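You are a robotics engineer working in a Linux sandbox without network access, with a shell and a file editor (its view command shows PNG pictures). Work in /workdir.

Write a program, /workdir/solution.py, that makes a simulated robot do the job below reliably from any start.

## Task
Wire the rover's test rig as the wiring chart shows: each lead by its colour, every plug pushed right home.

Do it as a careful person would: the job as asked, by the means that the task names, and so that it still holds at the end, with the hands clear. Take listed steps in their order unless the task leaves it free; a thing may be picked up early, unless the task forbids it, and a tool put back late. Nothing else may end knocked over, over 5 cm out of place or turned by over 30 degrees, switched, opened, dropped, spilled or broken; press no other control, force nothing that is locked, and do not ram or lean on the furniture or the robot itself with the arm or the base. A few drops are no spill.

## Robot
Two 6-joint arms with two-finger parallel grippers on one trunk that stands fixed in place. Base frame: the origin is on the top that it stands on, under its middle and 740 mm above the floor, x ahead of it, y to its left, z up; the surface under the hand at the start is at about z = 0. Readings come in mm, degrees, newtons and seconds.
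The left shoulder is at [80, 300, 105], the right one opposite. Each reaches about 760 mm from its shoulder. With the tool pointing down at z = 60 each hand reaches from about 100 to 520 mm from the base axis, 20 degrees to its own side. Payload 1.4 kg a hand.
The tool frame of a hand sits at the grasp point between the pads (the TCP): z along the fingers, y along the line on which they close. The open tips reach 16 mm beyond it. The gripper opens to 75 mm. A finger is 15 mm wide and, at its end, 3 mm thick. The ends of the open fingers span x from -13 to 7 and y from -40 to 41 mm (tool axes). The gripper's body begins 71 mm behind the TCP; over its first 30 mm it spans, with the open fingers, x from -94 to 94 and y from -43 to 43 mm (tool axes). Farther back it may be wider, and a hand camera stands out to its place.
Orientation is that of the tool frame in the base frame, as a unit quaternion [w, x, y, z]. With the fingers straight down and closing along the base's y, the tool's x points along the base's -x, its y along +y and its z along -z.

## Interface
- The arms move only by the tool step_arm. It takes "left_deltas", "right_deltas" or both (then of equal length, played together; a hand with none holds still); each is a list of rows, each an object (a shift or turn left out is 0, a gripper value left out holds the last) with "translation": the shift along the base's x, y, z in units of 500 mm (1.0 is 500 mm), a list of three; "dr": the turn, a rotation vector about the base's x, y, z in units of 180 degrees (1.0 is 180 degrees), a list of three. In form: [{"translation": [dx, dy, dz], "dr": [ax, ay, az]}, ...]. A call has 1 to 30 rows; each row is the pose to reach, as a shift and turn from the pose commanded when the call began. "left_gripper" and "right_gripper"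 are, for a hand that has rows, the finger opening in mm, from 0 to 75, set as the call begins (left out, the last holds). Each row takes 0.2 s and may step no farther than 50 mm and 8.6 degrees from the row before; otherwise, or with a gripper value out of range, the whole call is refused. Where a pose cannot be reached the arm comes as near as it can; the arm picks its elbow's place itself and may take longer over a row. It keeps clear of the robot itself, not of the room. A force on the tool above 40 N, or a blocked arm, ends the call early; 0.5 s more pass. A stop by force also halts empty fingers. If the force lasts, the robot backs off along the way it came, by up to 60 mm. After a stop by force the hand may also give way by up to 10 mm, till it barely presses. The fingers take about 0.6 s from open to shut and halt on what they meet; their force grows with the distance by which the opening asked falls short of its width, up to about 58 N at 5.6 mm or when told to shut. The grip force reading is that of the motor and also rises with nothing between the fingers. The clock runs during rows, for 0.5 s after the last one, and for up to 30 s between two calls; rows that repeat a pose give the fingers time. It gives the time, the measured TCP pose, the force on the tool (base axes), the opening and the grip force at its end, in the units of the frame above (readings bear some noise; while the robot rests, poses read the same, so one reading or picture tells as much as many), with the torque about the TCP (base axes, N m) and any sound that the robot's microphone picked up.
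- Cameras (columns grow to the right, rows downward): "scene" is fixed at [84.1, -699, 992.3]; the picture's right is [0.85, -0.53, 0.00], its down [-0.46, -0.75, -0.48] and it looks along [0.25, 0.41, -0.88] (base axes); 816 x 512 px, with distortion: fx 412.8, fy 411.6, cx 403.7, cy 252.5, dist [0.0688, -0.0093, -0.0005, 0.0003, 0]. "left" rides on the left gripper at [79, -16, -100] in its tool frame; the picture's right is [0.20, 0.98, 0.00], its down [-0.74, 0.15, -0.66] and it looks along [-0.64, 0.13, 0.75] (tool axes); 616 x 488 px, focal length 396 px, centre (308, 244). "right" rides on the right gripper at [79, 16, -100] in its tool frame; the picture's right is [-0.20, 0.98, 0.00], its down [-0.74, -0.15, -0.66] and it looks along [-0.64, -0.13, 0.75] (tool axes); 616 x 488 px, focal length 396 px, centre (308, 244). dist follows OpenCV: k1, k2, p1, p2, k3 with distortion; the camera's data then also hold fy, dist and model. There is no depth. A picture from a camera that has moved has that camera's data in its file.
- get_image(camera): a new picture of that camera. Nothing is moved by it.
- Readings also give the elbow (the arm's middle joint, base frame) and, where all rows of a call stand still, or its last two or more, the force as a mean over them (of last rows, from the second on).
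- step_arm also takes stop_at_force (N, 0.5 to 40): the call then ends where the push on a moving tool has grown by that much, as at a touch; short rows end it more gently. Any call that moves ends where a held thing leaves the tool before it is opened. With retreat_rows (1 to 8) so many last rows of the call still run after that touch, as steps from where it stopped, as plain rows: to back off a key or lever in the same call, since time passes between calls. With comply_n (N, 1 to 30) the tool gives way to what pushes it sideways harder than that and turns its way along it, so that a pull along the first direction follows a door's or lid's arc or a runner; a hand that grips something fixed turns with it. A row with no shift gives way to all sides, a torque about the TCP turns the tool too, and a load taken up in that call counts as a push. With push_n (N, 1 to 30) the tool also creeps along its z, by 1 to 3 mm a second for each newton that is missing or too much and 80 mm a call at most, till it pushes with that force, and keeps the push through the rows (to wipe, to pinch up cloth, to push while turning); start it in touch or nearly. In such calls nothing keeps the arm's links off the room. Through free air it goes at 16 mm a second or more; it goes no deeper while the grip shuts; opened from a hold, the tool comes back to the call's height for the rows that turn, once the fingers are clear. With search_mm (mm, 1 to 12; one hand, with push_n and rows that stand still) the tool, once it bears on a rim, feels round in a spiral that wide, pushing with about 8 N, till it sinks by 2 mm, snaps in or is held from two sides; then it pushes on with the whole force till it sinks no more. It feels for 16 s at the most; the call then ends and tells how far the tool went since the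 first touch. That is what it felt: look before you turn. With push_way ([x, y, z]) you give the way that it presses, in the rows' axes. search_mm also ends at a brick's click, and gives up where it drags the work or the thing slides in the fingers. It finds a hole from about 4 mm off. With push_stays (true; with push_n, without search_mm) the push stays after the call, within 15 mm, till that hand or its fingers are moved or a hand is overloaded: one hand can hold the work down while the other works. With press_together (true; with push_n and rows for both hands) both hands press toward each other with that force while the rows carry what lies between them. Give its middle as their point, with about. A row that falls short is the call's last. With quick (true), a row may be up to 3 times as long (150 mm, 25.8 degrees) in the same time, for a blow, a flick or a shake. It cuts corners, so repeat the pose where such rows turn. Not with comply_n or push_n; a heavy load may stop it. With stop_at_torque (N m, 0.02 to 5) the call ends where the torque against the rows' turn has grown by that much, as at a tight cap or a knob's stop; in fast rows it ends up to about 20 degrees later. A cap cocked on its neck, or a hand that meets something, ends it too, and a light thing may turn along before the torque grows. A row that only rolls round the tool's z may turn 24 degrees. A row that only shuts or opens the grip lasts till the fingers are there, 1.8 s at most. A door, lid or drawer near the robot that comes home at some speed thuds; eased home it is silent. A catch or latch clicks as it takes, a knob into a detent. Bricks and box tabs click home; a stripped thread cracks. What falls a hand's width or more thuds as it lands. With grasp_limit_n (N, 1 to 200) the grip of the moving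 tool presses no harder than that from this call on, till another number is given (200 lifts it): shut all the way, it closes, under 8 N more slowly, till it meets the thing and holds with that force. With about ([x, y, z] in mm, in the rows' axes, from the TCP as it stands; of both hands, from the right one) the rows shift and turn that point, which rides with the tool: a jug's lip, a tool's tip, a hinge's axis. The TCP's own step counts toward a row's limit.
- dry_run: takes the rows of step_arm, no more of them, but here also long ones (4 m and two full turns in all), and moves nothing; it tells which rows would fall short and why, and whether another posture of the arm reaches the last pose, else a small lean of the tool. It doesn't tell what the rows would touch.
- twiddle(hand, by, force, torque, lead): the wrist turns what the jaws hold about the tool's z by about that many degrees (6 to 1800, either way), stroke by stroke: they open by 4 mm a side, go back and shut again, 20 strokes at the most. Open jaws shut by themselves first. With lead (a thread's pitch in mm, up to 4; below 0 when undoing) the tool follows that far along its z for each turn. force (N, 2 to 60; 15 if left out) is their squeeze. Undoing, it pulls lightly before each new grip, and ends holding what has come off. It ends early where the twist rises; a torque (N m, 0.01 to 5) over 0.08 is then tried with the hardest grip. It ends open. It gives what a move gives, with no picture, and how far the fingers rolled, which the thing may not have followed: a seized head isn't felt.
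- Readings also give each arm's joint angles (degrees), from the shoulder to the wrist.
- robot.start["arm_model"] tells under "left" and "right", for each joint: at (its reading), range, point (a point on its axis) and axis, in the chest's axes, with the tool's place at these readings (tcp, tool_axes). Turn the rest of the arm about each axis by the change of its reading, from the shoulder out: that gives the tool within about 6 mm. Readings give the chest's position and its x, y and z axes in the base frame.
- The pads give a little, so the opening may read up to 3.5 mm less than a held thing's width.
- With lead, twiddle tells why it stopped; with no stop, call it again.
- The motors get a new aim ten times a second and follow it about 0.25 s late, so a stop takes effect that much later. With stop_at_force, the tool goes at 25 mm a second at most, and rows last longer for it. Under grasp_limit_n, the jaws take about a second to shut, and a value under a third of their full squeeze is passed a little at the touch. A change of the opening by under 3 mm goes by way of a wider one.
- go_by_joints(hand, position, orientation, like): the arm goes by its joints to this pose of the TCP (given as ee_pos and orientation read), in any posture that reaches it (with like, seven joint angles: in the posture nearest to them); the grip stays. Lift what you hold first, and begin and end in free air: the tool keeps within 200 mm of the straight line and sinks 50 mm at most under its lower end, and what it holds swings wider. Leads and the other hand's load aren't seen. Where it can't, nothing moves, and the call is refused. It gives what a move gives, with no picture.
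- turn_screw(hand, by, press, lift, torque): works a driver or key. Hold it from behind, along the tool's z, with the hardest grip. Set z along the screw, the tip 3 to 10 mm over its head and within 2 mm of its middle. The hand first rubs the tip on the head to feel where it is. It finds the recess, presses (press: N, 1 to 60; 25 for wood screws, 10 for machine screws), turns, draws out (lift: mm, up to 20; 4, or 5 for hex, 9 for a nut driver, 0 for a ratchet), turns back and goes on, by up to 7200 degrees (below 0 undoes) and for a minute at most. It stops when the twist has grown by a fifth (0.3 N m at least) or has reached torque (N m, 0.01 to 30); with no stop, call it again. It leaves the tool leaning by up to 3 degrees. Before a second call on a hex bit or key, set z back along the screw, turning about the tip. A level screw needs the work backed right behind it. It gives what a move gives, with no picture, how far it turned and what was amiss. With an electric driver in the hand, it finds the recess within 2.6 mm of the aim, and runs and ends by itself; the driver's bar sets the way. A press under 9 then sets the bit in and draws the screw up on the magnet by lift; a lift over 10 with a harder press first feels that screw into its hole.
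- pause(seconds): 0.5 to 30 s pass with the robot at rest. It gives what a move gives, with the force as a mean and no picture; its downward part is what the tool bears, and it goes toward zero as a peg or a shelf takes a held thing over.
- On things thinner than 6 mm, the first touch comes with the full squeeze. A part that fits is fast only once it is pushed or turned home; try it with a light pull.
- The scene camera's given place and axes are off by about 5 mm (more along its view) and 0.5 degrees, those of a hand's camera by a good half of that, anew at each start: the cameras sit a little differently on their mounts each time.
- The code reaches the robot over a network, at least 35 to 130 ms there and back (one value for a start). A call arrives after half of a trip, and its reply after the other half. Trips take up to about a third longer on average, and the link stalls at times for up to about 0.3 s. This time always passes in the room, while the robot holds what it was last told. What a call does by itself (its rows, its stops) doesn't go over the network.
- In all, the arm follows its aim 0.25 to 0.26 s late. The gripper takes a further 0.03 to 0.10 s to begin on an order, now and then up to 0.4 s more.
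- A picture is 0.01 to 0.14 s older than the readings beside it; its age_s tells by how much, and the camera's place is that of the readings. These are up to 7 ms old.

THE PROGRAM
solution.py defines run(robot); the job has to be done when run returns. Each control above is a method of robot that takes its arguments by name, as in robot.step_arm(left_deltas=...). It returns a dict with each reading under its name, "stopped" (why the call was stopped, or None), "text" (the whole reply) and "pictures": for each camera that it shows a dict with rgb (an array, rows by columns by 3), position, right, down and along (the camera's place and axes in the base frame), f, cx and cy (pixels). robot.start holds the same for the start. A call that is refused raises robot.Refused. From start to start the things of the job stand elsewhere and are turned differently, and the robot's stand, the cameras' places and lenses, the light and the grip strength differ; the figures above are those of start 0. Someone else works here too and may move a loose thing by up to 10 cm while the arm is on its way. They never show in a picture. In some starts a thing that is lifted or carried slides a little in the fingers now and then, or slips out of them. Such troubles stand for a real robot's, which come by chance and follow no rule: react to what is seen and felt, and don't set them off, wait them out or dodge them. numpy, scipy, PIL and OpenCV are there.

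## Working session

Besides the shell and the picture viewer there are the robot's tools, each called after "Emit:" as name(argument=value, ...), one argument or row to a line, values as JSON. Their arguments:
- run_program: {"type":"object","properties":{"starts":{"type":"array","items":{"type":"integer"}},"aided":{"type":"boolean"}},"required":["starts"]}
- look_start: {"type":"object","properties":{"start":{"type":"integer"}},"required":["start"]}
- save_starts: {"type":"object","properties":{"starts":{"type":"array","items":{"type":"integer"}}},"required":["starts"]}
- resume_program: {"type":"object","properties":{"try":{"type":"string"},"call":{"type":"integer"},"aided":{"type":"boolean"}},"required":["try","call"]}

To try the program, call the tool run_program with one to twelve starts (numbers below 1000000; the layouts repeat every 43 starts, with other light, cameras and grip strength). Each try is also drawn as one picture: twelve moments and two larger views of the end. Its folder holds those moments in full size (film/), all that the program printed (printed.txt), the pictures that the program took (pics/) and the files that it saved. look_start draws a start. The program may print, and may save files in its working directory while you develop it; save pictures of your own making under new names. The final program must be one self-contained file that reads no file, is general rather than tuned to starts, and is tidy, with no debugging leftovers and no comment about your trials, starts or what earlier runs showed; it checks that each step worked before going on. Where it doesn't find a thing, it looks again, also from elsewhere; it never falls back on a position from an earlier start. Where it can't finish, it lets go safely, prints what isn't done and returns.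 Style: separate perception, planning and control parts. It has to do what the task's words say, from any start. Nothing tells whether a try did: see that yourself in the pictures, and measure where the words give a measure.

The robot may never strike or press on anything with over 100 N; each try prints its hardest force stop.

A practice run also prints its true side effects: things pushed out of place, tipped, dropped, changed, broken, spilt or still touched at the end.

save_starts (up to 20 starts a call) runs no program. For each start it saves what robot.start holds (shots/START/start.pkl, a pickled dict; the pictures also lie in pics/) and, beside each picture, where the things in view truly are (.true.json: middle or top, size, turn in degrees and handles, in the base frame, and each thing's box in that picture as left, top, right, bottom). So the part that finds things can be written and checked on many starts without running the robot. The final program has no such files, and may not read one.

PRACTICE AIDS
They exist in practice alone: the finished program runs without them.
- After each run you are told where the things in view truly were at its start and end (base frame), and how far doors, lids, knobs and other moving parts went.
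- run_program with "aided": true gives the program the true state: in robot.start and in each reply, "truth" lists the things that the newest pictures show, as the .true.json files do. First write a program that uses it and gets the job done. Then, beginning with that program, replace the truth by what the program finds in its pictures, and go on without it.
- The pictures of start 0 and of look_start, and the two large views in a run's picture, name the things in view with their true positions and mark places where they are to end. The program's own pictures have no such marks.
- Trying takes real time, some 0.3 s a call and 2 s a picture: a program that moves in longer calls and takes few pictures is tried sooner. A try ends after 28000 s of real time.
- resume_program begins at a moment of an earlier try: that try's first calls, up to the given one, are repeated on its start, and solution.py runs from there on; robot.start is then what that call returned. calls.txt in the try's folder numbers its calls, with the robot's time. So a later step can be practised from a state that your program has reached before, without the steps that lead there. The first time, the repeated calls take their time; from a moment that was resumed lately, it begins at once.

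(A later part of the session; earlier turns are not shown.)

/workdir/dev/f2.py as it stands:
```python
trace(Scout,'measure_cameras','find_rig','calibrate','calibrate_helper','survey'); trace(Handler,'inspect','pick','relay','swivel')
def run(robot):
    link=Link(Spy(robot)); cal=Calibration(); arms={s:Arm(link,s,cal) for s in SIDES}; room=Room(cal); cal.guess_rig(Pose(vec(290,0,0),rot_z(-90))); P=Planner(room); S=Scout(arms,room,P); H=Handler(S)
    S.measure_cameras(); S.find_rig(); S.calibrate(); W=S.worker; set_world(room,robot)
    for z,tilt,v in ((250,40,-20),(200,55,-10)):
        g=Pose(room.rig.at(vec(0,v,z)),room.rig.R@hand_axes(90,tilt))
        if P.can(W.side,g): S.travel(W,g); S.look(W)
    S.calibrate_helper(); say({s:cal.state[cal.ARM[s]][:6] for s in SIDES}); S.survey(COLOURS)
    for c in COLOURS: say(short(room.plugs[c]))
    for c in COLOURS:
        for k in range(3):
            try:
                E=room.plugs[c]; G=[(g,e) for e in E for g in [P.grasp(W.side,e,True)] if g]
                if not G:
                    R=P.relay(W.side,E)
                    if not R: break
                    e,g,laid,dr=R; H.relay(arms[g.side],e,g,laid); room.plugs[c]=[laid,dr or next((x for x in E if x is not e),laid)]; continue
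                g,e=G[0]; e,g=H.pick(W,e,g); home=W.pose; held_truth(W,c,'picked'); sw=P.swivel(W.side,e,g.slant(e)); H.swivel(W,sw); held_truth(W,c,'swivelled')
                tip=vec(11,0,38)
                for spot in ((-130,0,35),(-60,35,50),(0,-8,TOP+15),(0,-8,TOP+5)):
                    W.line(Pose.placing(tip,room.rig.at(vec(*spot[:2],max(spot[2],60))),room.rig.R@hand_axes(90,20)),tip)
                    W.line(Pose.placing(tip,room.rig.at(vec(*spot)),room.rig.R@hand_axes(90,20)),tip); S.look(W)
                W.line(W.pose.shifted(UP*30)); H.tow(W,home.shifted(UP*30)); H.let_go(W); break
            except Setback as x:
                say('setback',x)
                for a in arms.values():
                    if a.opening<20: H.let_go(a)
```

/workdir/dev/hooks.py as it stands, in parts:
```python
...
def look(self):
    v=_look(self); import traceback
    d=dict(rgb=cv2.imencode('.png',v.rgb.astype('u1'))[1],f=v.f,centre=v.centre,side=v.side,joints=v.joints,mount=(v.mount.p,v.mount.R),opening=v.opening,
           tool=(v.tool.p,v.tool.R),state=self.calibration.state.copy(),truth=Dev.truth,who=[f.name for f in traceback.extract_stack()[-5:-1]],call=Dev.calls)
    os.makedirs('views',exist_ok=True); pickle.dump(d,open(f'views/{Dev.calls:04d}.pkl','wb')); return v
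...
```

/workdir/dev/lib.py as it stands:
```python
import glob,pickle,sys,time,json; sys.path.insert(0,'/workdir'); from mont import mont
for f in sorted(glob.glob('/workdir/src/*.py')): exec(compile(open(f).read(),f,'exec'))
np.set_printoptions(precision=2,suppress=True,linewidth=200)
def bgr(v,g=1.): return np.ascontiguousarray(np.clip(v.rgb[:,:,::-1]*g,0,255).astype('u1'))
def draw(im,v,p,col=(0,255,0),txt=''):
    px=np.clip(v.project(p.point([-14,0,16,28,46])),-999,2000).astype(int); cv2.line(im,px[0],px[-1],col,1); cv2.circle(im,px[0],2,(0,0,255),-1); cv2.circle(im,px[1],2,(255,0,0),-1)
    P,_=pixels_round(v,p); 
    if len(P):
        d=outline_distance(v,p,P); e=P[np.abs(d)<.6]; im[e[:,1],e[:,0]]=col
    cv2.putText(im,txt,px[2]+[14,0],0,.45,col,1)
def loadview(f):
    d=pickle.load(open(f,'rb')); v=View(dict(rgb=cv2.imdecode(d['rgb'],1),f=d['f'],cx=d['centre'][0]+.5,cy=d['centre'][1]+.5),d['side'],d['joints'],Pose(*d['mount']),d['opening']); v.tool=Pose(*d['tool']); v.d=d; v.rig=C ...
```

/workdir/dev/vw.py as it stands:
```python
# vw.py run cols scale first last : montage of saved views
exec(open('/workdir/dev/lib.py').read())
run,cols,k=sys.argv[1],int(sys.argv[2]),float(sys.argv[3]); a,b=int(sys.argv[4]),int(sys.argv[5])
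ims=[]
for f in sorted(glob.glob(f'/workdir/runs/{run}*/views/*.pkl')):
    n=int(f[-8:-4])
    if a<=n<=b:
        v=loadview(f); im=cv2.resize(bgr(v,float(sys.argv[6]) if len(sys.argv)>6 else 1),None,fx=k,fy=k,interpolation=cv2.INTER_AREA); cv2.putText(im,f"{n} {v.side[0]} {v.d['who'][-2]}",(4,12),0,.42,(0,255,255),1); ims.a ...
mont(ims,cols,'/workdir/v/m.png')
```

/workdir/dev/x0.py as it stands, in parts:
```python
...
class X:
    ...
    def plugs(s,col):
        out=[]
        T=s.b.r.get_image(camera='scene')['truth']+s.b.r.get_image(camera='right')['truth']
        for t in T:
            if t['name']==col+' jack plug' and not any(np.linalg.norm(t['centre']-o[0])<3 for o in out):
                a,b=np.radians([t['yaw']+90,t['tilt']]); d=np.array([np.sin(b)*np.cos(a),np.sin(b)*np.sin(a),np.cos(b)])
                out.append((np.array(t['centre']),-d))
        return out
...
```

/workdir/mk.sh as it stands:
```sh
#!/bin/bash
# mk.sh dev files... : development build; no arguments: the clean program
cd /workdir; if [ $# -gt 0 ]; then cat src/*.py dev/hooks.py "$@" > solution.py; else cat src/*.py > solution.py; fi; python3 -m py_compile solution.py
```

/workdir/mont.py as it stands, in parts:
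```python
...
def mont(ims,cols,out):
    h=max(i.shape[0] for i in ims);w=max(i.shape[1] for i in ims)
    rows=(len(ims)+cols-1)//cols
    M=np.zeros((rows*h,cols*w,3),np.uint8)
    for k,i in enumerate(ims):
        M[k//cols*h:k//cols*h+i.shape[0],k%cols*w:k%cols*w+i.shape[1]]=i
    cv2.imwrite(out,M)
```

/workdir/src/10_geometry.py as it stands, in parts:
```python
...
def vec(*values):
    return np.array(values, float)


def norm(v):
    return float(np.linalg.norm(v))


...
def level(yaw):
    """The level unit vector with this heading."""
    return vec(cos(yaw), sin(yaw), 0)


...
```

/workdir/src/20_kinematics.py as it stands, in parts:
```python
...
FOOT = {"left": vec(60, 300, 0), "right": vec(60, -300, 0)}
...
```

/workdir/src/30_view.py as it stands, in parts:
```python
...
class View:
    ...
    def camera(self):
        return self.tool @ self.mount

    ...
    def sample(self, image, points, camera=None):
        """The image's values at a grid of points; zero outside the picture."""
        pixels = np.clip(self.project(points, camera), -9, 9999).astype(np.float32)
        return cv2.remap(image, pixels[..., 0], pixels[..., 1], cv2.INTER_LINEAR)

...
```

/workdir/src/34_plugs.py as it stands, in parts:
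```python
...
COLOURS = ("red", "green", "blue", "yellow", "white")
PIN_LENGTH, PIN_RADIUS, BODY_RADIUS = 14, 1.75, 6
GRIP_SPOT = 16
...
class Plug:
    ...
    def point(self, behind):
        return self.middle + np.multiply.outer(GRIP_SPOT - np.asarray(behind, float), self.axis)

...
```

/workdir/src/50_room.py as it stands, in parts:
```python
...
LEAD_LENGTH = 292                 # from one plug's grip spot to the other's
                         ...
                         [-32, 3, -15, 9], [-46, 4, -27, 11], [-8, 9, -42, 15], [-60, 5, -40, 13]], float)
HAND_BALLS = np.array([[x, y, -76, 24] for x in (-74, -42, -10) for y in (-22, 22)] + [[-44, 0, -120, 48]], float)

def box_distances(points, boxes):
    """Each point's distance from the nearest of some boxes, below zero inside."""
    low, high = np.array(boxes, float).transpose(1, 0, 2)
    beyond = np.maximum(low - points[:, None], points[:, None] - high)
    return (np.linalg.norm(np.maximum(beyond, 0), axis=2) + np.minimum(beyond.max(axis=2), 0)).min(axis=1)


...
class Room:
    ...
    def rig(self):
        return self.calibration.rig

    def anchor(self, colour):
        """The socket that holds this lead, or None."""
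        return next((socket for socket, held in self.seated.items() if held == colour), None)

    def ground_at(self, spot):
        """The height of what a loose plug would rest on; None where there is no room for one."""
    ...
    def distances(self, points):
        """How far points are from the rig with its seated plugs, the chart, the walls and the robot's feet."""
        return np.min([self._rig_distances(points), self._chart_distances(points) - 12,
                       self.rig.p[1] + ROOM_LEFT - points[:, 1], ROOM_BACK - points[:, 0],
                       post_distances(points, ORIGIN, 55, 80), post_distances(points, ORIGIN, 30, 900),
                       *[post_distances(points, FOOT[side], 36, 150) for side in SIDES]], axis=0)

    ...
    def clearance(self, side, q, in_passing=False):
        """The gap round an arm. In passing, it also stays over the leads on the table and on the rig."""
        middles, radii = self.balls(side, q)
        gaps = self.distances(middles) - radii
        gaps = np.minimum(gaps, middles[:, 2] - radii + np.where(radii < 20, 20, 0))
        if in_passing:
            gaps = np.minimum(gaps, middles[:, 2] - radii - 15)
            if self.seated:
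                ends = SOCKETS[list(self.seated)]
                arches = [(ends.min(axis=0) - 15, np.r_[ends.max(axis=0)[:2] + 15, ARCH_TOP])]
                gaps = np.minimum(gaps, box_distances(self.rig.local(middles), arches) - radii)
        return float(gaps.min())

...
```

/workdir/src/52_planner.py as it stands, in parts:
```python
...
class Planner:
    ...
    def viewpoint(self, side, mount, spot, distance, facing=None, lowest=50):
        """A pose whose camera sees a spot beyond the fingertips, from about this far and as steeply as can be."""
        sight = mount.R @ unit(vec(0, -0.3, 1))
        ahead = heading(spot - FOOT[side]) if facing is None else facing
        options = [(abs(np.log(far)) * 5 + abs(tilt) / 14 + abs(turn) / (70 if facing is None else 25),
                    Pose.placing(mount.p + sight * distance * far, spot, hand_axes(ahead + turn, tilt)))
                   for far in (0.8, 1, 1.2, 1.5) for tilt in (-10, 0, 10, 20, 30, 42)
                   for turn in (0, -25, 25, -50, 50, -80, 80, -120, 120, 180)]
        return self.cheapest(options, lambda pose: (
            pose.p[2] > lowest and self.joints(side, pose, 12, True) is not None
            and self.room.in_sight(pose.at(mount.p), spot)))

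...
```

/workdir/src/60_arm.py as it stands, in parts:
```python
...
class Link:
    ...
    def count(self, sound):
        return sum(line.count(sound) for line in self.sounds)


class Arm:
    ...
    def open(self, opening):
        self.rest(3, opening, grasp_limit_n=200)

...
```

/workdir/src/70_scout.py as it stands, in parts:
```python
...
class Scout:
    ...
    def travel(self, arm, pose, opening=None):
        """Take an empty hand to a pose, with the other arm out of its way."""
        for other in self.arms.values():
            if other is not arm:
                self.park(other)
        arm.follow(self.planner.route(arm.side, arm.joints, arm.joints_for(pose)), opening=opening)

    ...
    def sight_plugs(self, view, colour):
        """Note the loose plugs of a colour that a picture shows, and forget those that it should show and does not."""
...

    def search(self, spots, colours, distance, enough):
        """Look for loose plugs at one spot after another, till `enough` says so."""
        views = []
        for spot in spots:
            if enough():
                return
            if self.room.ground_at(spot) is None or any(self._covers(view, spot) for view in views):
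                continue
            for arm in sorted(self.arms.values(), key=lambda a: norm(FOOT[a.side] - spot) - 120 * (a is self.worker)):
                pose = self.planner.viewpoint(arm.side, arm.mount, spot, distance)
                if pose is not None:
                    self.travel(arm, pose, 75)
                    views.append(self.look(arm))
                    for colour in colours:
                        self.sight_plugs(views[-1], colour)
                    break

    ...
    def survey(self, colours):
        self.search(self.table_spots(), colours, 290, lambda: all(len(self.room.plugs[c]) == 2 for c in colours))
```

```bash
cd /workdir; cat dev/e17.py | cut -c1-260; echo ....; tail -32 runs/027_start12/printed.txt | cut -c1-200
```

```text
def run(robot):
    x=X(robot,); x.end=-1; A=x.A
    H=x.at(-34.8,1.4,39.5)
    for T,du,dv in ((28,0,0),(33,0,1),(33,1,0),(33,0,-1),(28,-1,1),(28,0,2)):
        print('=====',T,du,dv)
        R=tool(x.yaw,T); c,al,cw,d=x.held('red'); tip=c+25*ax(al); here=lambda a=None:(lambda p,R:p+R@(tip if a is None else a))(*A.pose())
        A.line(H+[0,0,14],R,about=tip); A.go(H+[0,0,6],R,about=tip); c,al,cw,d=x.held('red'); tip=c+25*ax(al)
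        creep(A,H+x.Rr@[du,dv,3],tip,n=8)
        for k in range(14):
            cmd=A.cmd.copy(); cmd[1]=max(cmd[1]+.25,A.q()[1]+.6); A.play([cmd]); e=(A.cmd-A.q())[1]
            if e>1.25: break
        c,al,cw,d=x.held('red','touch'); x.b.snap('right')
        pin=c-3*ax(al); g0=here(pin); f=x.Rr@[0,-1,0]; S=28*np.sin(np.radians(al-T)); base=A.cmd.copy(); q0=A.q()
        A.play([base+ff('right',q0,tip,f*1.0)]); A.grip(None,grasp_limit_n=1); x.held('red','light')
        F=1.5
        for k in range(14):
            s=(here(pin)-g0)@f
            if s>S-1: break
            t=ik('right',g0+f*min(S,s+1)-R@pin,R)-A.off; lead=np.sign(t-q0)*PLAY*.8; lead[1]=.6
            A.play([t+lead+ff('right',t,pin,f*F+[0,0,-1])]); s2=(here(pin)-g0)@f
            if s2-s<1: F+=.5
            if k%2: x.held('red','s %.1f/%.1f F %.1f dz %.1f'%(s2,S,F,(here(pin)-g0)[2]))
        c,al,cw,d=x.held('red','end'); x.b.snap('right')
        A.play([A.q()]); A.grip(0,grasp_limit_n=200); A.line(here(pin)+[0,0,25],R,about=pin); c,al,cw,d=x.held('red'); tip=c+25*ax(al)
        if al<60:
            R=tool(x.yaw,-10); A.line(x.at(-60,-8,50),R,about=tip); A.grip(None,grasp_limit_n=1); g=here(pin)
            for k in range(1,16):
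                A.line(g+[0,0,-8-1.5*k]+f*k*.5,R,about=pin)
                if k>3:
                    t=[t for t in robot.get_image(camera='right')['truth'] if t['name']=='red jack plug' and t['centre'][2]>35][0]
                    if t['tilt']>71: break
            A.grip(0,grasp_limit_n=200); A.line(g+[0,0,10],R,about=pin)
....
   held  c [-1.2 -0.5 16. ] alpha 65 tip uvz [-30.6   1.8  46. ] tilt 37 F [-1.1, 0.2, -0.5] w 11.1 57.2 e [-0.1  0.1 -0.1  0.1  0.1  0. ]
   settle 2 [ 0.5 -0.1 -0.3]
   creep 3 [ 1. -1.  0.]
   held  c [-1.7 -1.1 15.8] alpha 65 tip uvz [-32.6   1.6  44. ] tilt 37 F [-2.6, -4.0, -3.4] w 11.1 56.7 e [ 0.2  0.6 -0.9  0.8  0.7 -0.6]
z [ 283.9 -152.7   43.5] 0.84
z [ 283.7 -153.1   42. ] 0.74
z [ 283.5 -153.1   41.9] 0.85
z [ 283.  -153.4   39.3] 0.57
z [ 283.1 -153.7   39.3] 0.85
z [ 283.  -153.4   39.3] 1.07
z [ 282.8 -153.4   39.1] 0.98
z [ 282.8 -153.3   38.9] 1.21
z [ 283.  -153.5   38.9] 1.38
z [ 282.9 -153.5   38.7] 1.64
   held  c [-1.4 -0.9 15.5] alpha 65 tip uvz [-32.4   0.2  39.3] tilt 38 F [-5.0, -3.3, 0.6] w 11.1 56.5 e [ 0.2  1.6 -0.6  0.5  0.8 -0.5]
   held  c [-1.8 -0.2 15.7] alpha 70 tip uvz [-33.6  -0.9  38. ] tilt 44 F [-3.5, -2.7, -1.3] w 12.1 5.1 e [ 0.2  0.7 -0.3  0.5  0.7 -0.5]
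   held th 37 c [-1.6 -0.8 15.3] alpha 72 tip uvz [-32.6  -0.8  38. ] tilt 44 F [4.5, 3.6, 2.7] w 12.1 4.6 e [-0.  -1.1  1.3 -0.2 -0.8  0.6]
   held th 32 c [-2.1 -1.1 15.9] alpha 72 tip uvz [-32.5  -1.8  39. ] tilt 44 F [5.0, 0.2, -1.7] w 12.1 5.4 e [ 0.6 -1.   0.3  2.2 -0.   0.7]
   held th 26 c [-1.8 -1.3 15.8] alpha 72 tip uvz [-32.3  -3.8  40. ] tilt 44 F [4.0, 0.8, -0.8] w 12.1 4.8 e [ 0.7 -1.1  0.4  2.2  0.2  0.9]
   held th 21 c [-2.3 -0.3 16.3] alpha 71 tip uvz [-31.7  -9.7  40. ] tilt 44 F [4.2, 1.3, 0.4] w 12.1 5.2 e [ 0.4 -0.7  0.9  1.4  0.4  0.8]
   held th 16 c [-2.  -0.7 15.7] alpha 72 tip uvz [-32.5 -10.8  42. ] tilt 44 F [3.6, 1.4, 1.2] w 12.1 5.3 e [ 0.4 -0.6  0.5  0.7  0.6  0.7]
   held th 11 c [-2.5 -0.6 16.1] alpha 71 tip uvz [-31.1 -14.7  40. ] tilt 44 F [6.0, 2.8, 1.9] w 12.1 5.1 e [ 0.4 -0.8  1.3  1.   0.3  0.4]
   held th 5 c [-1.8 -0.9 15.9] alpha 72 tip uvz [-31.  -15.7  40. ] tilt 44 F [6.0, 2.5, 3.0] w 12.1 4.7 e [ 0.5 -0.7  1.2 -0.6  0.2  0.5]
   held th 0 c [-2.5 -1.1 15.1] alpha 72 tip uvz [-31.  -15.7  41. ] tilt 44 F [4.3, -0.1, 4.0] w 12.1 4.8 e [ 0.8 -0.4  1.2 -0.  -0.3  1.2]
```

```bash
cd /workdir; python3 - <<'E'
import re
def sub(f,a,b):
    s=open(f).read(); assert s.count(a)==1,(f,a,s.count(a)); open(f,'w').write(s.replace(a,b))
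sub('src/50_room.py','''HAND_BALLS =''','''PARKED_ARM = np.array([[(-100, -100, 0), (100, 100, 450)], [(0, -85, 230), (350, 85, 450)]], float)
HAND_BALLS =''')
sub('src/50_room.py','''        gaps = self.distances(middles) - radii
''','''        other_arm = PARKED_ARM + FOOT[side] * vec(1, -1, 1)
        gaps = np.minimum(self.distances(middles), box_distances(middles, other_arm)) - radii
''')
s=open('src/70_scout.py').read(); i=s.index('    def search(self')
s=s[:i]+'''    def search(self, colours, spots, distance=290):
        """Look at one spot after another till each colour is found; a lead is followed from one end to the other."""
        views, tried = [], []
        while True:
            known = [self.room.plugs[colour] for colour in colours]
            far_ends = [ends[0].point(GRIP_SPOT + LEAD_LENGTH) for ends in known
                        if len(ends) == 1 and self.room.anchor(ends[0].colour) is None]
            spot = next((spot for spot in far_ends + ([] if all(known) else spots)
                         if self.room.ground_at(spot) is not None and all(norm(spot - old) > 30 for old in tried)
                         and not any(self._covers(view, spot) for view in views)), None)
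            if spot is None:
                return
            tried.append(spot)
            view = self.view_of(spot, distance)
            if view is not None:
                views.append(view)
                for colour in colours:
                    self.sight_plugs(view, colour)

    def view_of(self, spot, distance):
        """A picture of a spot by the handier arm; None if neither gets one."""
        for arm in sorted(self.arms.values(), key=lambda a: norm(FOOT[a.side] - spot) - 120 * (a is self.worker)):
            pose = self.planner.viewpoint(arm.side, arm.mount, spot, distance)
            if pose is not None:
                try:
                    self.travel(arm, pose, 75)
                    return self.look(arm)
                except Setback:
                    continue
        return None

    @staticmethod
    def _covers(view, spot):
        around = spot + np.array([[level(yaw) * 45 for yaw in range(0, 360, 45)]])
        return norm(spot - view.camera.p) < 430 and view.sample(view.clear, around).min() > 0.5

    def table_spots(self):
        """Spots all over the table, those beside the rig first."""
        middle = self.room.rig.p[1]
        rounds = (((330, 460), (400,)), ((330, 460), (540, 260)), ((230, 560), (400, 260, 540)),
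                  ((330, 460, 560, 230), (130, 660)), ((0, 120), (150, 260, 400, 540)))
        return [vec(x, middle + wing * aside, BODY_RADIUS)
                for asides, xs in rounds for wing in (-1, 1) for aside in asides for x in xs]


'''
open('src/70_scout.py','w').write(s)
sub('src/52_planner.py','for tilt in (-10, 0, 10, 20, 30, 42)','for tilt in (-10, 0, 10, 20, 30, 42, 54)')
sub('dev/hooks.py',"'survey')","'search')")
sub('dev/f2.py','S.survey(COLOURS)','S.search(COLOURS,S.table_spots())')
sub('dev/f2.py','((250,40,-20),(200,55,-10))','((250,50,-30),(190,62,-20))')
E
./mk.sh dev/f2.py
```

```text
Traceback (most recent call last):
  File "<stdin>", line 59, in <module>
  File "<stdin>", line 3, in sub
AssertionError: ('dev/hooks.py', "'survey')", 0)
```

Emit:
run_program(
  starts=[12],
  aided=true,
)

```text
start 12: the program crashed; ended at 0 s after 0 calls; force stops 0; side effects: none; picture: runs/034_start12/film.png
truly, at the start (base frame, mm): yellow patch lead middle [338.0, 108.0, 3.0]; yellow jack plug middle [184.0, 108.0, 6.0], turned -90.0 degrees; yellow jack plug middle [490.0, 112.0, 6.0], turned -88.0 degrees; red patch lead middle [331.0, -541.0, 3.0]; red jack plug middle [186.0, -589.0, 6.0], turned -72.0 degrees; red jack plug middle [477.0, -494.0, 6.0], turned -72.0 degrees; white patch lead middle [457.0, 88.0, 3.0]; white jack plug middle [314.0, 36.0, 6.0], turned -70.0 degrees; white jack plug middle [601.0, 142.0, 6.0], turned -70.0 degrees; green patch lead middle [478.0, -595.0, 3.0]; green jack plug middle [328.0, -564.0, 6.0], turned -96.0 degrees; green jack plug middle [625.0, -636.0, 6.0], turned -106.0 degrees; blue patch lead middle [301.0, 290.0, 3.0]; blue jack plug middle [151.0, 260.0, 6.0],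 turned -78.0 degrees; blue jack plug middle [451.0, 322.0, 6.0], turned -78.0 degrees; test rig middle [339.0, -196.0, 22.0], turned -96.0 degrees
truly, at the end (base frame, mm): yellow patch lead middle [338.0, 108.0, 3.0]; yellow jack plug middle [184.0, 108.0, 6.0], turned -90.0 degrees; yellow jack plug middle [490.0, 112.0, 6.0], turned -88.0 degrees; red patch lead middle [331.0, -541.0, 3.0]; red jack plug middle [186.0, -589.0, 6.0], turned -72.0 degrees; red jack plug middle [477.0, -494.0, 6.0], turned -72.0 degrees; white patch lead middle [457.0, 88.0, 3.0]; white jack plug middle [314.0, 36.0, 6.0], turned -70.0 degrees; white jack plug middle [601.0, 142.0, 6.0], turned -70.0 degrees; green patch lead middle [478.0, -595.0, 3.0]; green jack plug middle [328.0, -564.0, 6.0], turned -96.0 degrees; green jack plug middle [625.0, -636.0, 6.0], turned -106.0 degrees; blue patch lead middle [301.0, 290.0, 3.0]; blue jack plug middle [151.0, 260.0, 6.0], turned -78.0 degrees; blue jack plug middle [451.0, 322.0, 6.0], turned -78.0 degrees; test rig middle [339.0, -196.0, 22.0], turned -96.0 degrees
Traceback (most recent call last):
  File "solution.py", line 1457, in <module>
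    trace(Scout,'measure_cameras','find_rig','calibrate','calibrate_helper','survey'); trace(Handler,'inspect','pick','relay','swivel')
    ~~~~~^^^^^^^^^^^^^^^^^^^^^^^^^^^^^^^^^^^^^^^^^^^^^^^^^^^^^^^^^^^^^^^^^^^^^^^^^^^^
  File "solution.py", line 1432, in trace
    setattr(cls,n,wrap_(getattr(cls,n)))
                        ~~~~~~~^^^^^^^
AttributeError: type object 'Scout' has no attribute 'survey'
```

```bash
cd /workdir; cat > dev/ed.py <<'E'
def sub(f,a,b):
    f=f if '/' in f else [__import__('glob').glob(f'/workdir/src/{f}*')][0][0]
    s=open(f).read(); assert s.count(a)==1,(f,a[:70],s.count(a)); open(f,'w').write(s.replace(a,b))
def cut(f,a,b,new):
    "replace from a up to (not including) b; b None = end"
    f=f if '/' in f else [__import__('glob').glob(f'/workdir/src/{f}*')][0][0]
    s=open(f).read(); assert s.count(a)==1,(f,a[:70],s.count(a)); i=s.index(a); j=len(s) if b is None else s.index(b,i+1); open(f,'w').write(s[:i]+new+s[j:])
E
python3 - <<'E'
exec(open('dev/ed.py').read())
sub('dev/hooks.py',"'survey'); trace","'search'); trace")
sub('dev/f2.py','S.survey(COLOURS)','S.search(COLOURS,S.table_spots())')
sub('dev/f2.py','((250,40,-20),(200,55,-10))','((250,50,-30),(190,62,-20))')
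E
./mk.sh dev/f2.py && python3 -c "import solution" && echo ok
```

```text
Traceback (most recent call last):
  File "<stdin>", line 2, in <module>
  File "<string>", line 3, in sub
AssertionError: ('dev/hooks.py', "'survey'); trace", 0)
Traceback (most recent call last):
  File "<string>", line 1, in <module>
    import solution
  File "/workdir/solution.py", line 1457, in <module>
    trace(Scout,'measure_cameras','find_rig','calibrate','calibrate_helper','survey'); trace(Handler,'inspect','pick','relay','swivel')
    ~~~~~^^^^^^^^^^^^^^^^^^^^^^^^^^^^^^^^^^^^^^^^^^^^^^^^^^^^^^^^^^^^^^^^^^^^^^^^^^^^
  File "/workdir/solution.py", line 1432, in trace
    setattr(cls,n,wrap_(getattr(cls,n)))
                        ~~~~~~~^^^^^^^
AttributeError: type object 'Scout' has no attribute 'survey'
```

```bash
cd /workdir; python3 - <<'E'
exec(open('dev/ed.py').read())
sub('dev/f2.py',"'survey'); trace","'search'); trace")
sub('dev/f2.py','S.survey(COLOURS)','S.search(COLOURS,S.table_spots())')
sub('dev/f2.py','((250,40,-20),(200,55,-10))','((250,50,-30),(190,62,-20))')
E
./mk.sh dev/f2.py && python3 -c "import solution" && echo ok
```

```text
ok
```

Emit:
run_program(
  starts=[12],
  aided=true,
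)

```text
start 12: the program ran to its end; ended at 456 s after 277 calls; force stops 0; side effects: none; picture: runs/035_start12/film.png
truly, at the start (base frame, mm): yellow patch lead middle [338.0, 108.0, 3.0]; yellow jack plug middle [184.0, 108.0, 6.0], turned -90.0 degrees; yellow jack plug middle [490.0, 112.0, 6.0], turned -88.0 degrees; red patch lead middle [331.0, -541.0, 3.0]; red jack plug middle [186.0, -589.0, 6.0], turned -72.0 degrees; red jack plug middle [477.0, -494.0, 6.0], turned -72.0 degrees; white patch lead middle [457.0, 88.0, 3.0]; white jack plug middle [314.0, 36.0, 6.0], turned -70.0 degrees; white jack plug middle [601.0, 142.0, 6.0], turned -70.0 degrees; green patch lead middle [478.0, -595.0, 3.0]; green jack plug middle [328.0, -564.0, 6.0], turned -96.0 degrees; green jack plug middle [625.0, -636.0, 6.0], turned -106.0 degrees; blue patch lead middle [301.0, 290.0, 3.0]; blue jack plug middle [151.0, 260.0, 6.0], turned -78.0 degrees; blue jack plug middle [451.0, 322.0, 6.0], turned -78.0 degrees; test rig middle [339.0, -196.0, 22.0], turned -96.0 degrees
truly, at the end (base frame, mm): yellow patch lead middle [243.0, 80.0, 9.0]; yellow jack plug middle [180.0, 102.0, 6.0], turned -158.0 degrees; yellow jack plug middle [298.0, -50.0, 22.0], turned 5.0 degrees; red patch lead middle [252.0, -528.0, 6.0]; red jack plug middle [196.0, -600.0, 6.0], turned 57.0 degrees; red jack plug middle [215.0, -390.0, 6.0], turned -160.0 degrees; white patch lead middle [450.0, 72.0, 3.0]; white jack plug middle [304.0, 28.0, 6.0], turned -83.0 degrees; white jack plug middle [589.0, 135.0, 6.0], turned -64.0 degrees; green patch lead middle [349.0, -512.0, 3.0]; green jack plug middle [250.0, -395.0, 6.0], turned -144.0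 degrees; green jack plug middle [465.0, -610.0, 6.0], turned -119.0 degrees; blue patch lead middle [263.0, -52.0, 13.0]; blue jack plug middle [229.0, 24.0, 6.0], turned 164.0 degrees; blue jack plug middle [377.0, -7.0, 8.0], turned -54.0 degrees; test rig middle [339.0, -196.0, 22.0], turned -96.0 degrees
   3.8] y175 d1 s0.84 G(right t9 toward)] 1s
[108] > pick right green[ 473.8 -604.2    5.6] y-11 d0 s0.00 G(right t33 away)
[108] > inspect right green[ 473.8 -604.2    5.6] y-11 d0 s0.00 True
[110]   < inspect [green[ 471.5 -597.     5.7] y-23 d-2 s0.82 view] 0s
[119]   < pick [green[ 470.5 -599.1    5. ] y-23 d-1 s0.70 G(right t33 away)] 1s
[121]    truth picked centre in tool [  4.5 -10.   11.4] slant 124 or -56 w 10.9 57.2
[121] > swivel right S([170.  10.   7.] y85 a-58 t28)
[140]    truth swivelled centre in tool [ 4.8  0.2 11.2] slant 113 or -57 w 10.9 56.9
[156] > relay left blue[447.3 335.4   4.6] y16 d0 s0.70 G(left t0 away) blue[378.6  32.6   6. ] y-20 d-0 s0.00
[156] > pick left blue[447.3 335.4   4.6] y16 d0 s0.70 G(left t0 away)
[156] > inspect left blue[447.3 335.4   4.6] y16 d0 s0.70 True
[159]   < inspect [blue[431.3 327.2   3.9] y13 d0 s0.80 view] 1s
[169]   < pick [blue[432.4 324.5   0.3] y12 d0 s0.73 G(left t9 away)] 1s
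[173] > pick right blue[378.6  32.6   6. ] y-20 d-0 s0.00 G(right t33 away)
[173] > inspect right blue[378.6  32.6   6. ] y-20 d-0 s0.00 True
[176]   < inspect [blue[384.1  31.3   4.1] y-24 d-1 s0.80 view] 1s
[185]   < pick [blue[388.6  27.5  -3.7] y-25 d1 s0.51 G(right t33 away)] 2s
[187]    truth picked centre in tool [-4.6 -2.7 14.6] slant 118 or -52 w 11.2 57.0
[187] > swivel right S([-135.  -41.    7.] y-5 a-56 t28)
[207]    truth swivelled centre in tool [-0.4 -2.5 13.5] slant 106 or -51 w 11.0 56.9
[223] > pick right yellow[183.3 111.9   6. ] y-180 d0 s0.85 G(right t18 away)
[223] > inspect right yellow[183.3 111.9   6. ] y-180 d0 s0.85 True
[225]   < inspect [yellow[178.  106.3   7.3] y-178 d-1 s0.77 view] 0s
[233]   < pick [yellow[180.2 105.7   7. ] y-177 d-3 s0.79 G(right t18 away)] 1s
[235]    truth picked centre in tool [10.2  3.6 11.2] slant -72 or 108 w 11.3 56.6
[235] > swivel right S([-135.  -41.    7.] y-5 a-75 t28)
[258]    truth swivelled centre in tool [ 1.8 -3.5 19.8] slant 11 or 45 w 11.0 56.7
[275] > relay right white[337.8 -13.   24.6] y-179 d2 s0.67 G(right t9 toward) white[333.4  37.2   6. ] y-20 d-0 s0.00
[275] > pick right white[337.8 -13.   24.6] y-179 d2 s0.67 G(right t9 toward)
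[275] > inspect right white[337.8 -13.   24.6] y-179 d2 s0.67 False
[277]   SETBACK in inspect the white plug is not where it was seen
[277]   SETBACK in pick the white plug is not where it was seen
[277]   SETBACK in relay the white plug is not where it was seen
[277] setback the white plug is not where it was seen
```

```bash
cd /workdir; head -48 runs/035_start12/printed.txt | cut -c1-220; python3 dev/vw.py 035 5 0.45 20 150 1.3
```

```text
[2] > measure_cameras
[6] > find_rig
[9] > calibrate
[19] rig error [-0.  -3.4  0. ] -0.6776749555906284
[23] > calibrate_helper
[28] {'left': array([-0.5,  0.3,  0.6,  2.5,  0.2,  1.4]), 'right': array([ 1. ,  0.2,  0.1,  0.1,  0.8, -3.3])}
[28] > search [red green blue yellow white] [[ 400.  -519.2    6. ] [ 400.  -649.2    6. ] [400.  140.8   6. ] [400.  270.8   6. ] [ 540.  -519.2    6. ] [ 260.  -519.2    6. ]]
[37]    ! left hand out of reach, approached as far as the arm can: row 7 (row 7: the arm would meet the robot's body; short by 6.0 mm and 1.0 degrees)
[47] [red[ 195.7 -590.9    6.2] y-161 d0 s0.86]
[47] [green[ 341.1 -568.8    5.1] y174 d-0 s0.79 green[ 630.8 -635.6    5.4] y-16 d-0 s0.78]
[47] [blue[151.1 271.8   4.5] y-168 d0 s0.82 blue[447.3 335.4   4.6] y16 d0 s0.70]
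[47] [yellow[183.3 111.9   6. ] y-180 d0 s0.85 yellow[468.9 120.3   5.9] y2 d-0 s0.82]
[47] [white[-10.1 387.2   8.8] y-52 d1 s0.69 white[337.8 -13.   24.6] y-179 d2 s0.67]
[47] > pick right red[ 195.7 -590.9    6.2] y-161 d0 s0.86 G(right t33 away)
[47] > inspect right red[ 195.7 -590.9    6.2] y-161 d0 s0.86 True
[49]   < inspect [red[ 193.7 -591.4    7.6] y-162 d-1 s0.90 view] 0s
[57]   < pick [red[ 193.5 -589.6    7.9] y-161 d-1 s0.80 G(right t33 away)] 1s
[59]    truth picked centre in tool [-7.9 -0.7 18.7] slant -57 or 123 w 10.5 56.8
[59] > swivel right S([170.  10.   7.] y85 a-58 t28)
[79]    truth swivelled centre in tool [11.5  0.7 16.6] slant 10 or 47 w 10.9 57.0
[95] > relay right green[ 341.1 -568.8    5.1] y174 d-0 s0.79 G(right t9 toward) green[ 187.5 -547.     6. ] y180 d-0 s0.00
[95] > pick right green[ 341.1 -568.8    5.1] y174 d-0 s0.79 G(right t9 toward)
[95] > inspect right green[ 341.1 -568.8    5.1] y174 d-0 s0.79 False
[97]   < inspect [green[ 340.3 -563.6    4.1] y175 d1 s0.87 view] 0s
[104]   < pick [green[ 340.3 -565.8    3.8] y175 d1 s0.84 G(right t9 toward)] 1s
[108] > pick right green[ 473.8 -604.2    5.6] y-11 d0 s0.00 G(right t33 away)
[108] > inspect right green[ 473.8 -604.2    5.6] y-11 d0 s0.00 True
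[110]   < inspect [green[ 471.5 -597.     5.7] y-23 d-2 s0.82 view] 0s
[119]   < pick [green[ 470.5 -599.1    5. ] y-23 d-1 s0.70 G(right t33 away)] 1s
[121]    truth picked centre in tool [  4.5 -10.   11.4] slant 124 or -56 w 10.9 57.2
[121] > swivel right S([170.  10.   7.] y85 a-58 t28)
[140]    truth swivelled centre in tool [ 4.8  0.2 11.2] slant 113 or -57 w 10.9 56.9
[156] > relay left blue[447.3 335.4   4.6] y16 d0 s0.70 G(left t0 away) blue[378.6  32.6   6. ] y-20 d-0 s0.00
[156] > pick left blue[447.3 335.4   4.6] y16 d0 s0.70 G(left t0 away)
[156] > inspect left blue[447.3 335.4   4.6] y16 d0 s0.70 True
[159]   < inspect [blue[431.3 327.2   3.9] y13 d0 s0.80 view] 1s
[169]   < pick [blue[432.4 324.5   0.3] y12 d0 s0.73 G(left t9 away)] 1s
[173] > pick right blue[378.6  32.6   6. ] y-20 d-0 s0.00 G(right t33 away)
[173] > inspect right blue[378.6  32.6   6. ] y-20 d-0 s0.00 True
[176]   < inspect [blue[384.1  31.3   4.1] y-24 d-1 s0.80 view] 1s
[185]   < pick [blue[388.6  27.5  -3.7] y-25 d1 s0.51 G(right t33 away)] 2s
[187]    truth picked centre in tool [-4.6 -2.7 14.6] slant 118 or -52 w 11.2 57.0
[187] > swivel right S([-135.  -41.    7.] y-5 a-56 t28)
[207]    truth swivelled centre in tool [-0.4 -2.5 13.5] slant 106 or -51 w 11.0 56.9
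[223] > pick right yellow[183.3 111.9   6. ] y-180 d0 s0.85 G(right t18 away)
[223] > inspect right yellow[183.3 111.9   6. ] y-180 d0 s0.85 True
[225]   < inspect [yellow[178.  106.3   7.3] y-178 d-1 s0.77 view] 0s
[233]   < pick [yellow[180.2 105.7   7. ] y-177 d-3 s0.79 G(right t18 away)] 1s
```

View /workdir/v/m.png

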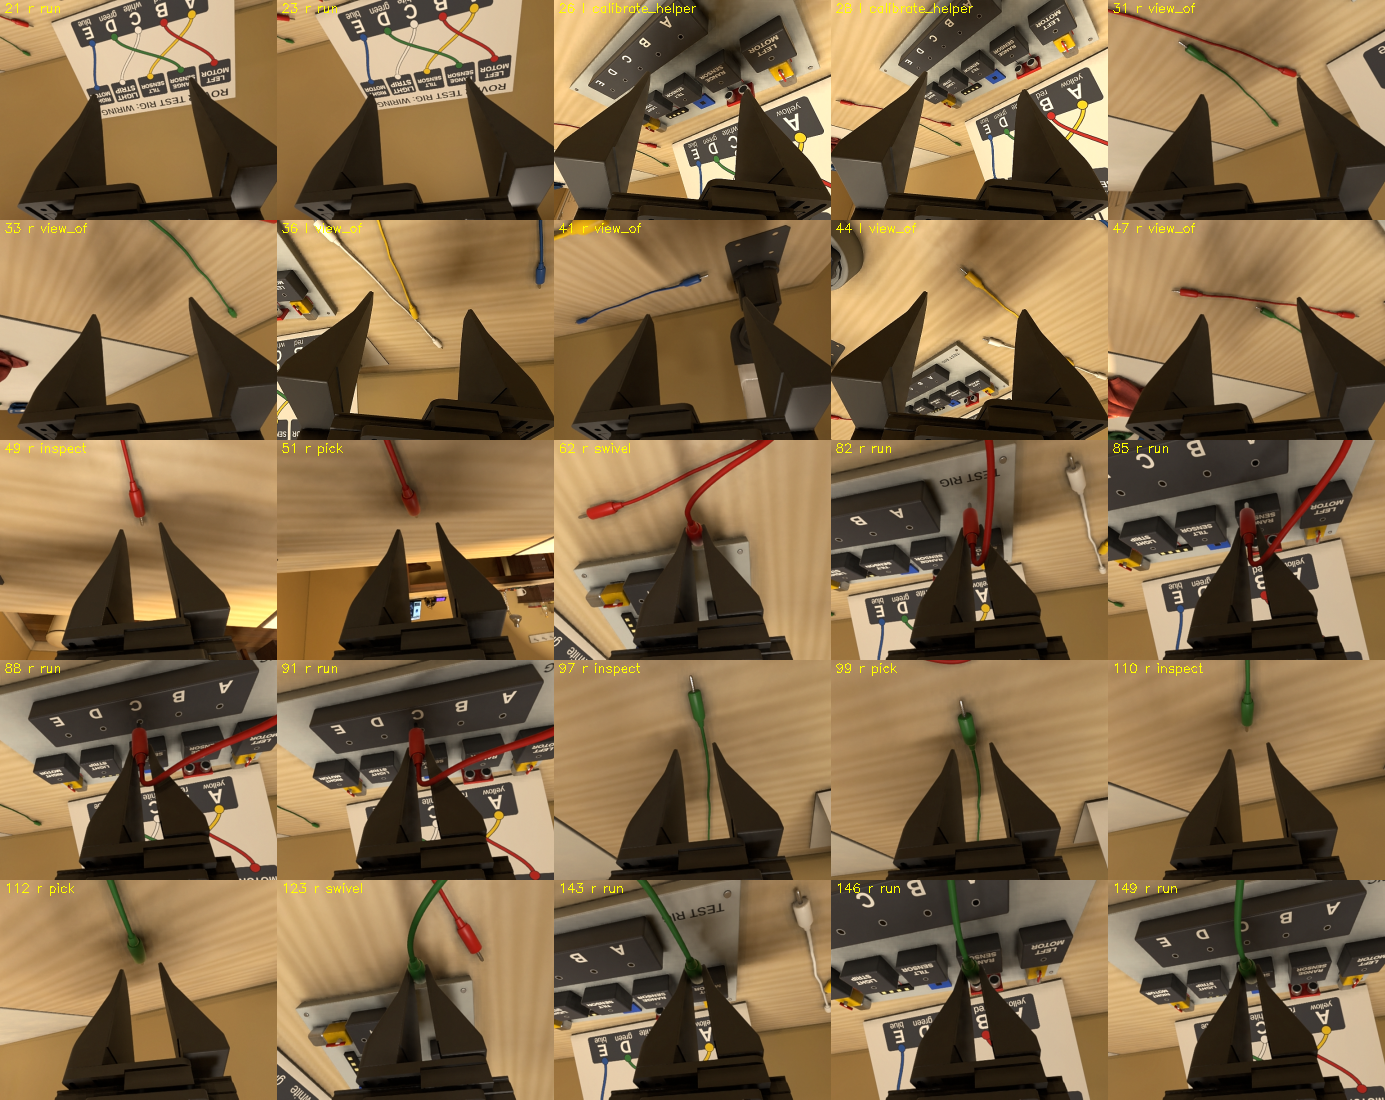

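```bash
cd /workdir; cat > dev/vz.py <<'E'
# vz.py run cols scale x y w h gain calls... : zoom of saved views
exec(open('/workdir/dev/lib.py').read())
run,cols,k=sys.argv[1],int(sys.argv[2]),float(sys.argv[3]); x,y,w,h=map(int,sys.argv[4:8]); g=float(sys.argv[8]); ims=[]
for n in sys.argv[9:]:
    v=loadview(glob.glob(f'/workdir/runs/{run}*/views/{int(n):04d}.pkl')[0]); im=cv2.resize(bgr(v,g)[y:y+h,x:x+w],None,fx=k,fy=k,interpolation=cv2.INTER_CUBIC); cv2.putText(im,n,(4,12),0,.42,(0,255,255),1); ims.append(im)
mont(ims,cols,'/workdir/v/m.png')
E
ls runs/035_start12/views | tail -16 | tr '\n' ' '; python3 dev/vz.py 035 4 2.4 235 110 140 190 1.6 82 85 88 91 261 264 267 270
```

```text
0161.pkl 0176.pkl 0178.pkl 0189.pkl 0210.pkl 0213.pkl 0216.pkl 0219.pkl 0225.pkl 0227.pkl 0238.pkl 0261.pkl 0264.pkl 0267.pkl 0270.pkl 0277.pkl 
```

View /workdir/v/m.png

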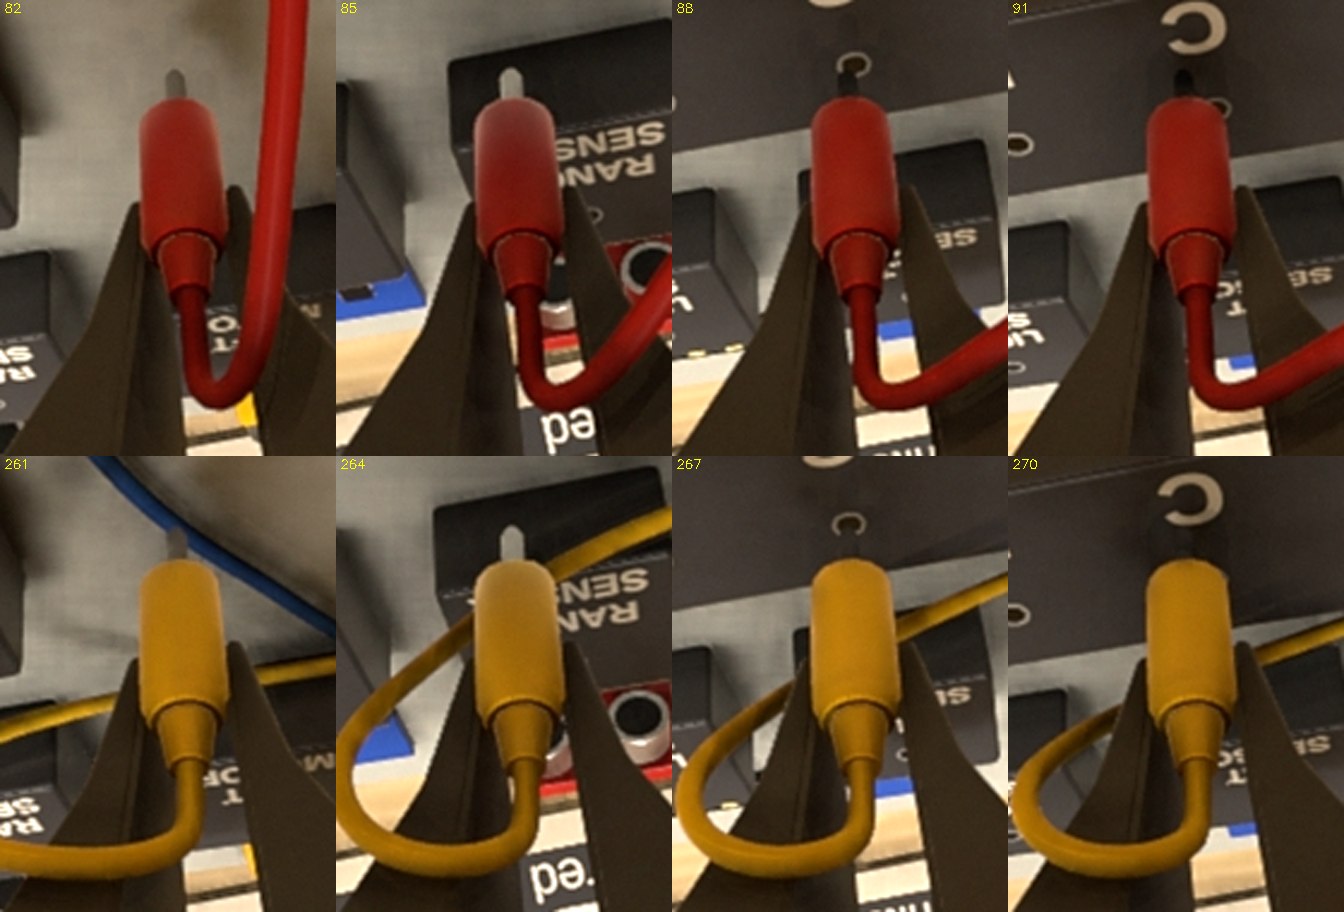

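```bash
cd /workdir; cat dev/e16.py | cut -c1-240; grep -l "run-up\|runup" dev/*.py; for r in 023 024 025 026; do echo == $r; tail -n +1 runs/${r}_start12/solution.py | awk '/^def run/{f=1} f' | head -24 | cut -c1-200 | head -3; tail -12 runs/${r}_start12/printed.txt | cut -c1-170; done
```

```text
def run(robot):
    x=X(robot); x.end=-1; A=x.A; T=28
    R=tool(x.yaw,T); A.line(x.at(-36,10,110),R)
    A.grip(0,grasp_limit_n=200)
    c,al,cw,d=x.held('red'); tip=c+25*ax(al)
    A.go(x.at(-36,4,49),R,about=tip); c,al,cw,d=x.held('red'); tip=c+25*ax(al)
    rng=np.random.default_rng(0)
    for k in range(6):
        creep(A,x.at(-36,0,46)+rng.uniform(-2,2,3),tip,v=k<3)
    creep(A,x.at(-36,0,43),tip);c,al,cw,d=x.held('red'); x.b.snap('right')
    r=robot.get_image(camera='right'); print({k:v for k,v in r['pictures']['right'].items() if k!='rgb'}); print(r.keys())
== 023
def run(robot):
    x=X(robot); x.end=1; A=x.A
    def g(w,n=3,**kw):
0 {'grasp_limit_n': 200} -> w 0.0 f 44.0 dt 1.5 []
0 {'grasp_limit_n': 5} -> w 0.0 f 43.5 dt 1.2 []
None {} -> w 0.0 f 43.8 dt 1.3 []
None {} -> w 0.0 f 43.9 dt 2.2 []
0 {'grasp_limit_n': 200} -> w 0.0 f 43.7 dt 1.5 []
0 {'grasp_limit_n': 2.5} -> w 0.0 f 43.7 dt 1.2 []
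None {} -> w 0.0 f 44.2 dt 1.3 []
None {} -> w 0.0 f 43.4 dt 2.2 []
0 {'grasp_limit_n': 200} -> w 0.0 f 43.8 dt 1.5 []
0 {'grasp_limit_n': 1} -> w 0.0 f 43.7 dt 1.2 []
None {} -> w 0.0 f 44.0 dt 1.3 []
None {} -> w 0.0 f 44.3 dt 2.2 []
== 024
def run(robot):
    x=X(robot); x.end=1; A=x.A
    p,R=A.pose(); A.grip(26,grasp_limit_n=200); A.line(p-R[:,2]*40,R); x.b.snap('right'); A.line(p+[-30,0,100],R); x.b.snap('right','scene')
[(array([ 284., -153.,   51.]), array([-0., -0., -1.])), (array([ 321., -373.,   17.]), array([ 0.1,  0.8, -0.6]))]
[180.1  61.2  17. ] [-0.1 -0.8 -0.6]
   settle 3 [ 0.6 -0.2 -0. ]
down 130.1 p [ 321.5 -367.9   28.2] z [ -4.8 -29.4 -49. ] F [-1.0, 0.4, 5.7] w 24.3 0.1 e [-0.3  1.7  0.8 -1.3 -2.2  0.7]
   held shut c [ 1.2 -1.8 11.6] alpha -20 tip uvz [199.8  56.8   0.3] tilt 51 F [-2.5, -0.5, 4.7] w 11.5 15.8 e [-0.2  1.3  0.8 -1.3 -2.3  0.5]
   held up c [ 0.5 -3.7 12.2] alpha -20 tip uvz [195.1  60.4  57.9] tilt 50 F [0.4, -0.2, -3.0] w 11.5 15.9 e [ 0.4 -1.1 -1.3  2.3 -1.1 -0.9]
light 141.6 p [ 270.1 -337.7   88.8] z [  8.4  -4.8 -56.5] F [3.7, 0.5, 2.1] w 12.1 6.1 e [-0.2 -0.5  0.3  0.9 -0.7 -0.5]
light 142.9 p [ 270.  -337.7   88.8] z [  8.4  -4.8 -56.5] F [5.1, 1.2, 0.4] w 12.1 5.9 e [-0.2 -0.5  0.3  0.9 -0.7 -0.5]
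== 025
def run(robot):
    x=X(robot); x.end=-1; A=x.A; T=28
    R=tool(x.yaw,T); A.line(x.at(-36,10,110),R)
   held j2 c [-0.8  0.1 15.6] alpha 68 tip uvz [-32.6   2.2  40.1] tilt 41 F [-3.9, -1.4, 6.2] w 11.3 56.8 e [-0.5  1.9  0.5 -0.8  0.7 -0.8]
   held j2 c [-0.9  0.1 15.3] alpha 68 tip uvz [-32.6   2.2  40.1] tilt 41 F [-5.9, -2.6, 5.6] w 11.3 56.7 e [-0.4  2.2  0.5 -0.8  0.9 -0.7]
   held j2 c [-0.8  0.1 15.2] alpha 68 tip uvz [-32.6   2.2  40.1] tilt 41 F [-5.6, -1.7, 8.6] w 11.3 56.8 e [-0.4  2.4  0.5 -0.8  0.8 -0.8]
   held j2 c [-1.5  0.2 15.2] alpha 68 tip uvz [-32.7   3.2  40.1] tilt 41 F [-6.8, -2.6, 9.8] w 11.3 57.1 e [-0.4  2.2  1.  -1.3  0.8 -0.7]
   held j4 c [-1.4  0.3 15. ] alpha 68 tip uvz [-32.7   3.2  40.1] tilt 41 F [-7.4, -2.2, 9.2] w 11.3 56.9 e [-0.3  2.2  1.  -0.8  0.8 -0.5]
   held j4 c [-1.4  0.2 15. ] alpha 68 tip uvz [-32.7   3.2  40.1] tilt 41 F [-5.7, -1.7, 9.3] w 11.3 57.1 e [-0.3  2.2  1.  -0.4  0.8 -0.4]
   held j4 c [-1.4  0.2 15. ] alpha 68 tip uvz [-32.7   3.2  40.1] tilt 41 F [-5.5, -1.4, 9.2] w 11.3 56.4 e [-0.3  2.2  1.   0.   0.8 -0.4]
   held j4 c [-1.4  0.3 15. ] alpha 68 tip uvz [-32.7   3.2  40.1] tilt 41 F [-4.7, -1.2, 9.6] w 11.3 57.1 e [-0.3  2.3  1.   0.4  0.8 -0.3]
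   held j4 c [-1.5  0.4 15.1] alpha 68 tip uvz [-32.7   3.2  40.1] tilt 41 F [-3.7, -0.8, 9.1] w 11.3 57.1 e [-0.3  2.3  1.   0.8  0.8 -0.4]
   held j4 c [-1.5  0.5 15.1] alpha 68 tip uvz [-32.7   3.2  40.1] tilt 41 F [-6.1, -1.7, 8.5] w 11.3 57.4 e [-0.3  2.1  1.1  1.   0.8 -0.4]
   held j4 c [-1.5  0.6 15.2] alpha 68 tip uvz [-32.7   3.2  40.1] tilt 41 F [-3.6, 1.5, 8.4] w 11.3 57.1 e [-0.3  2.2  1.1  1.4  0.8 -0.4]
   held j4 c [-1.5  0.7 15.1] alpha 68 tip uvz [-32.7   3.2  40.1] tilt 41 F [-4.9, 0.1, 7.4] w 11.3 57.0 e [-0.3  2.2  1.1  1.8  0.8 -0.4]
== 026
def run(robot):
    x=X(robot); x.end=-1; A=x.A; T=28
    R=tool(x.yaw,T); A.line(x.at(-36,10,110),R)
     creep 8 [-3.  5. -3.] [13.  7. -2.] [-15.  88.  75.]
     creep 9 [ 6. -2.  4.] [-10.  -8.  -6.] [18. 76. 67.]
     creep 10 [-2.  8.  1.] [17. -1. -5.] [-11. -69. -81.]
     creep 11 [ 4. -5.  1.] [-14.  -3.  -0.] [ 12. -62. -80.]
   creep 11 [-2.  6.  1.]
   creep 11 [ 6. -9.  1.]
   creep 3 [1. 0. 4.]
   creep 11 [ 4. -4.  6.]
   creep 11 [ -9. -12.  -9.]
   held  c [-1.4 -0.7 16. ] alpha 65 tip uvz [-34.3   1.4  44. ] tilt 37 F [3.7, 3.2, 0.6] w 11.3 56.8 e [ 0.2 -0.9  0.2 -0.9  0.6 -0.3]
{'position': array([ 180.2, -120.5,  125.1]), 'right': array([0.3, 0.9, 0.1]), 'down': array([ 0.3, -0.2,  0.9]), 'along': array([ 0.9, -0.3, -0.4]), 'f': 396.5, 'cx': 30
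dict_keys(['stopped', 'text', 'taken', 'truth', 'pictures'])
```

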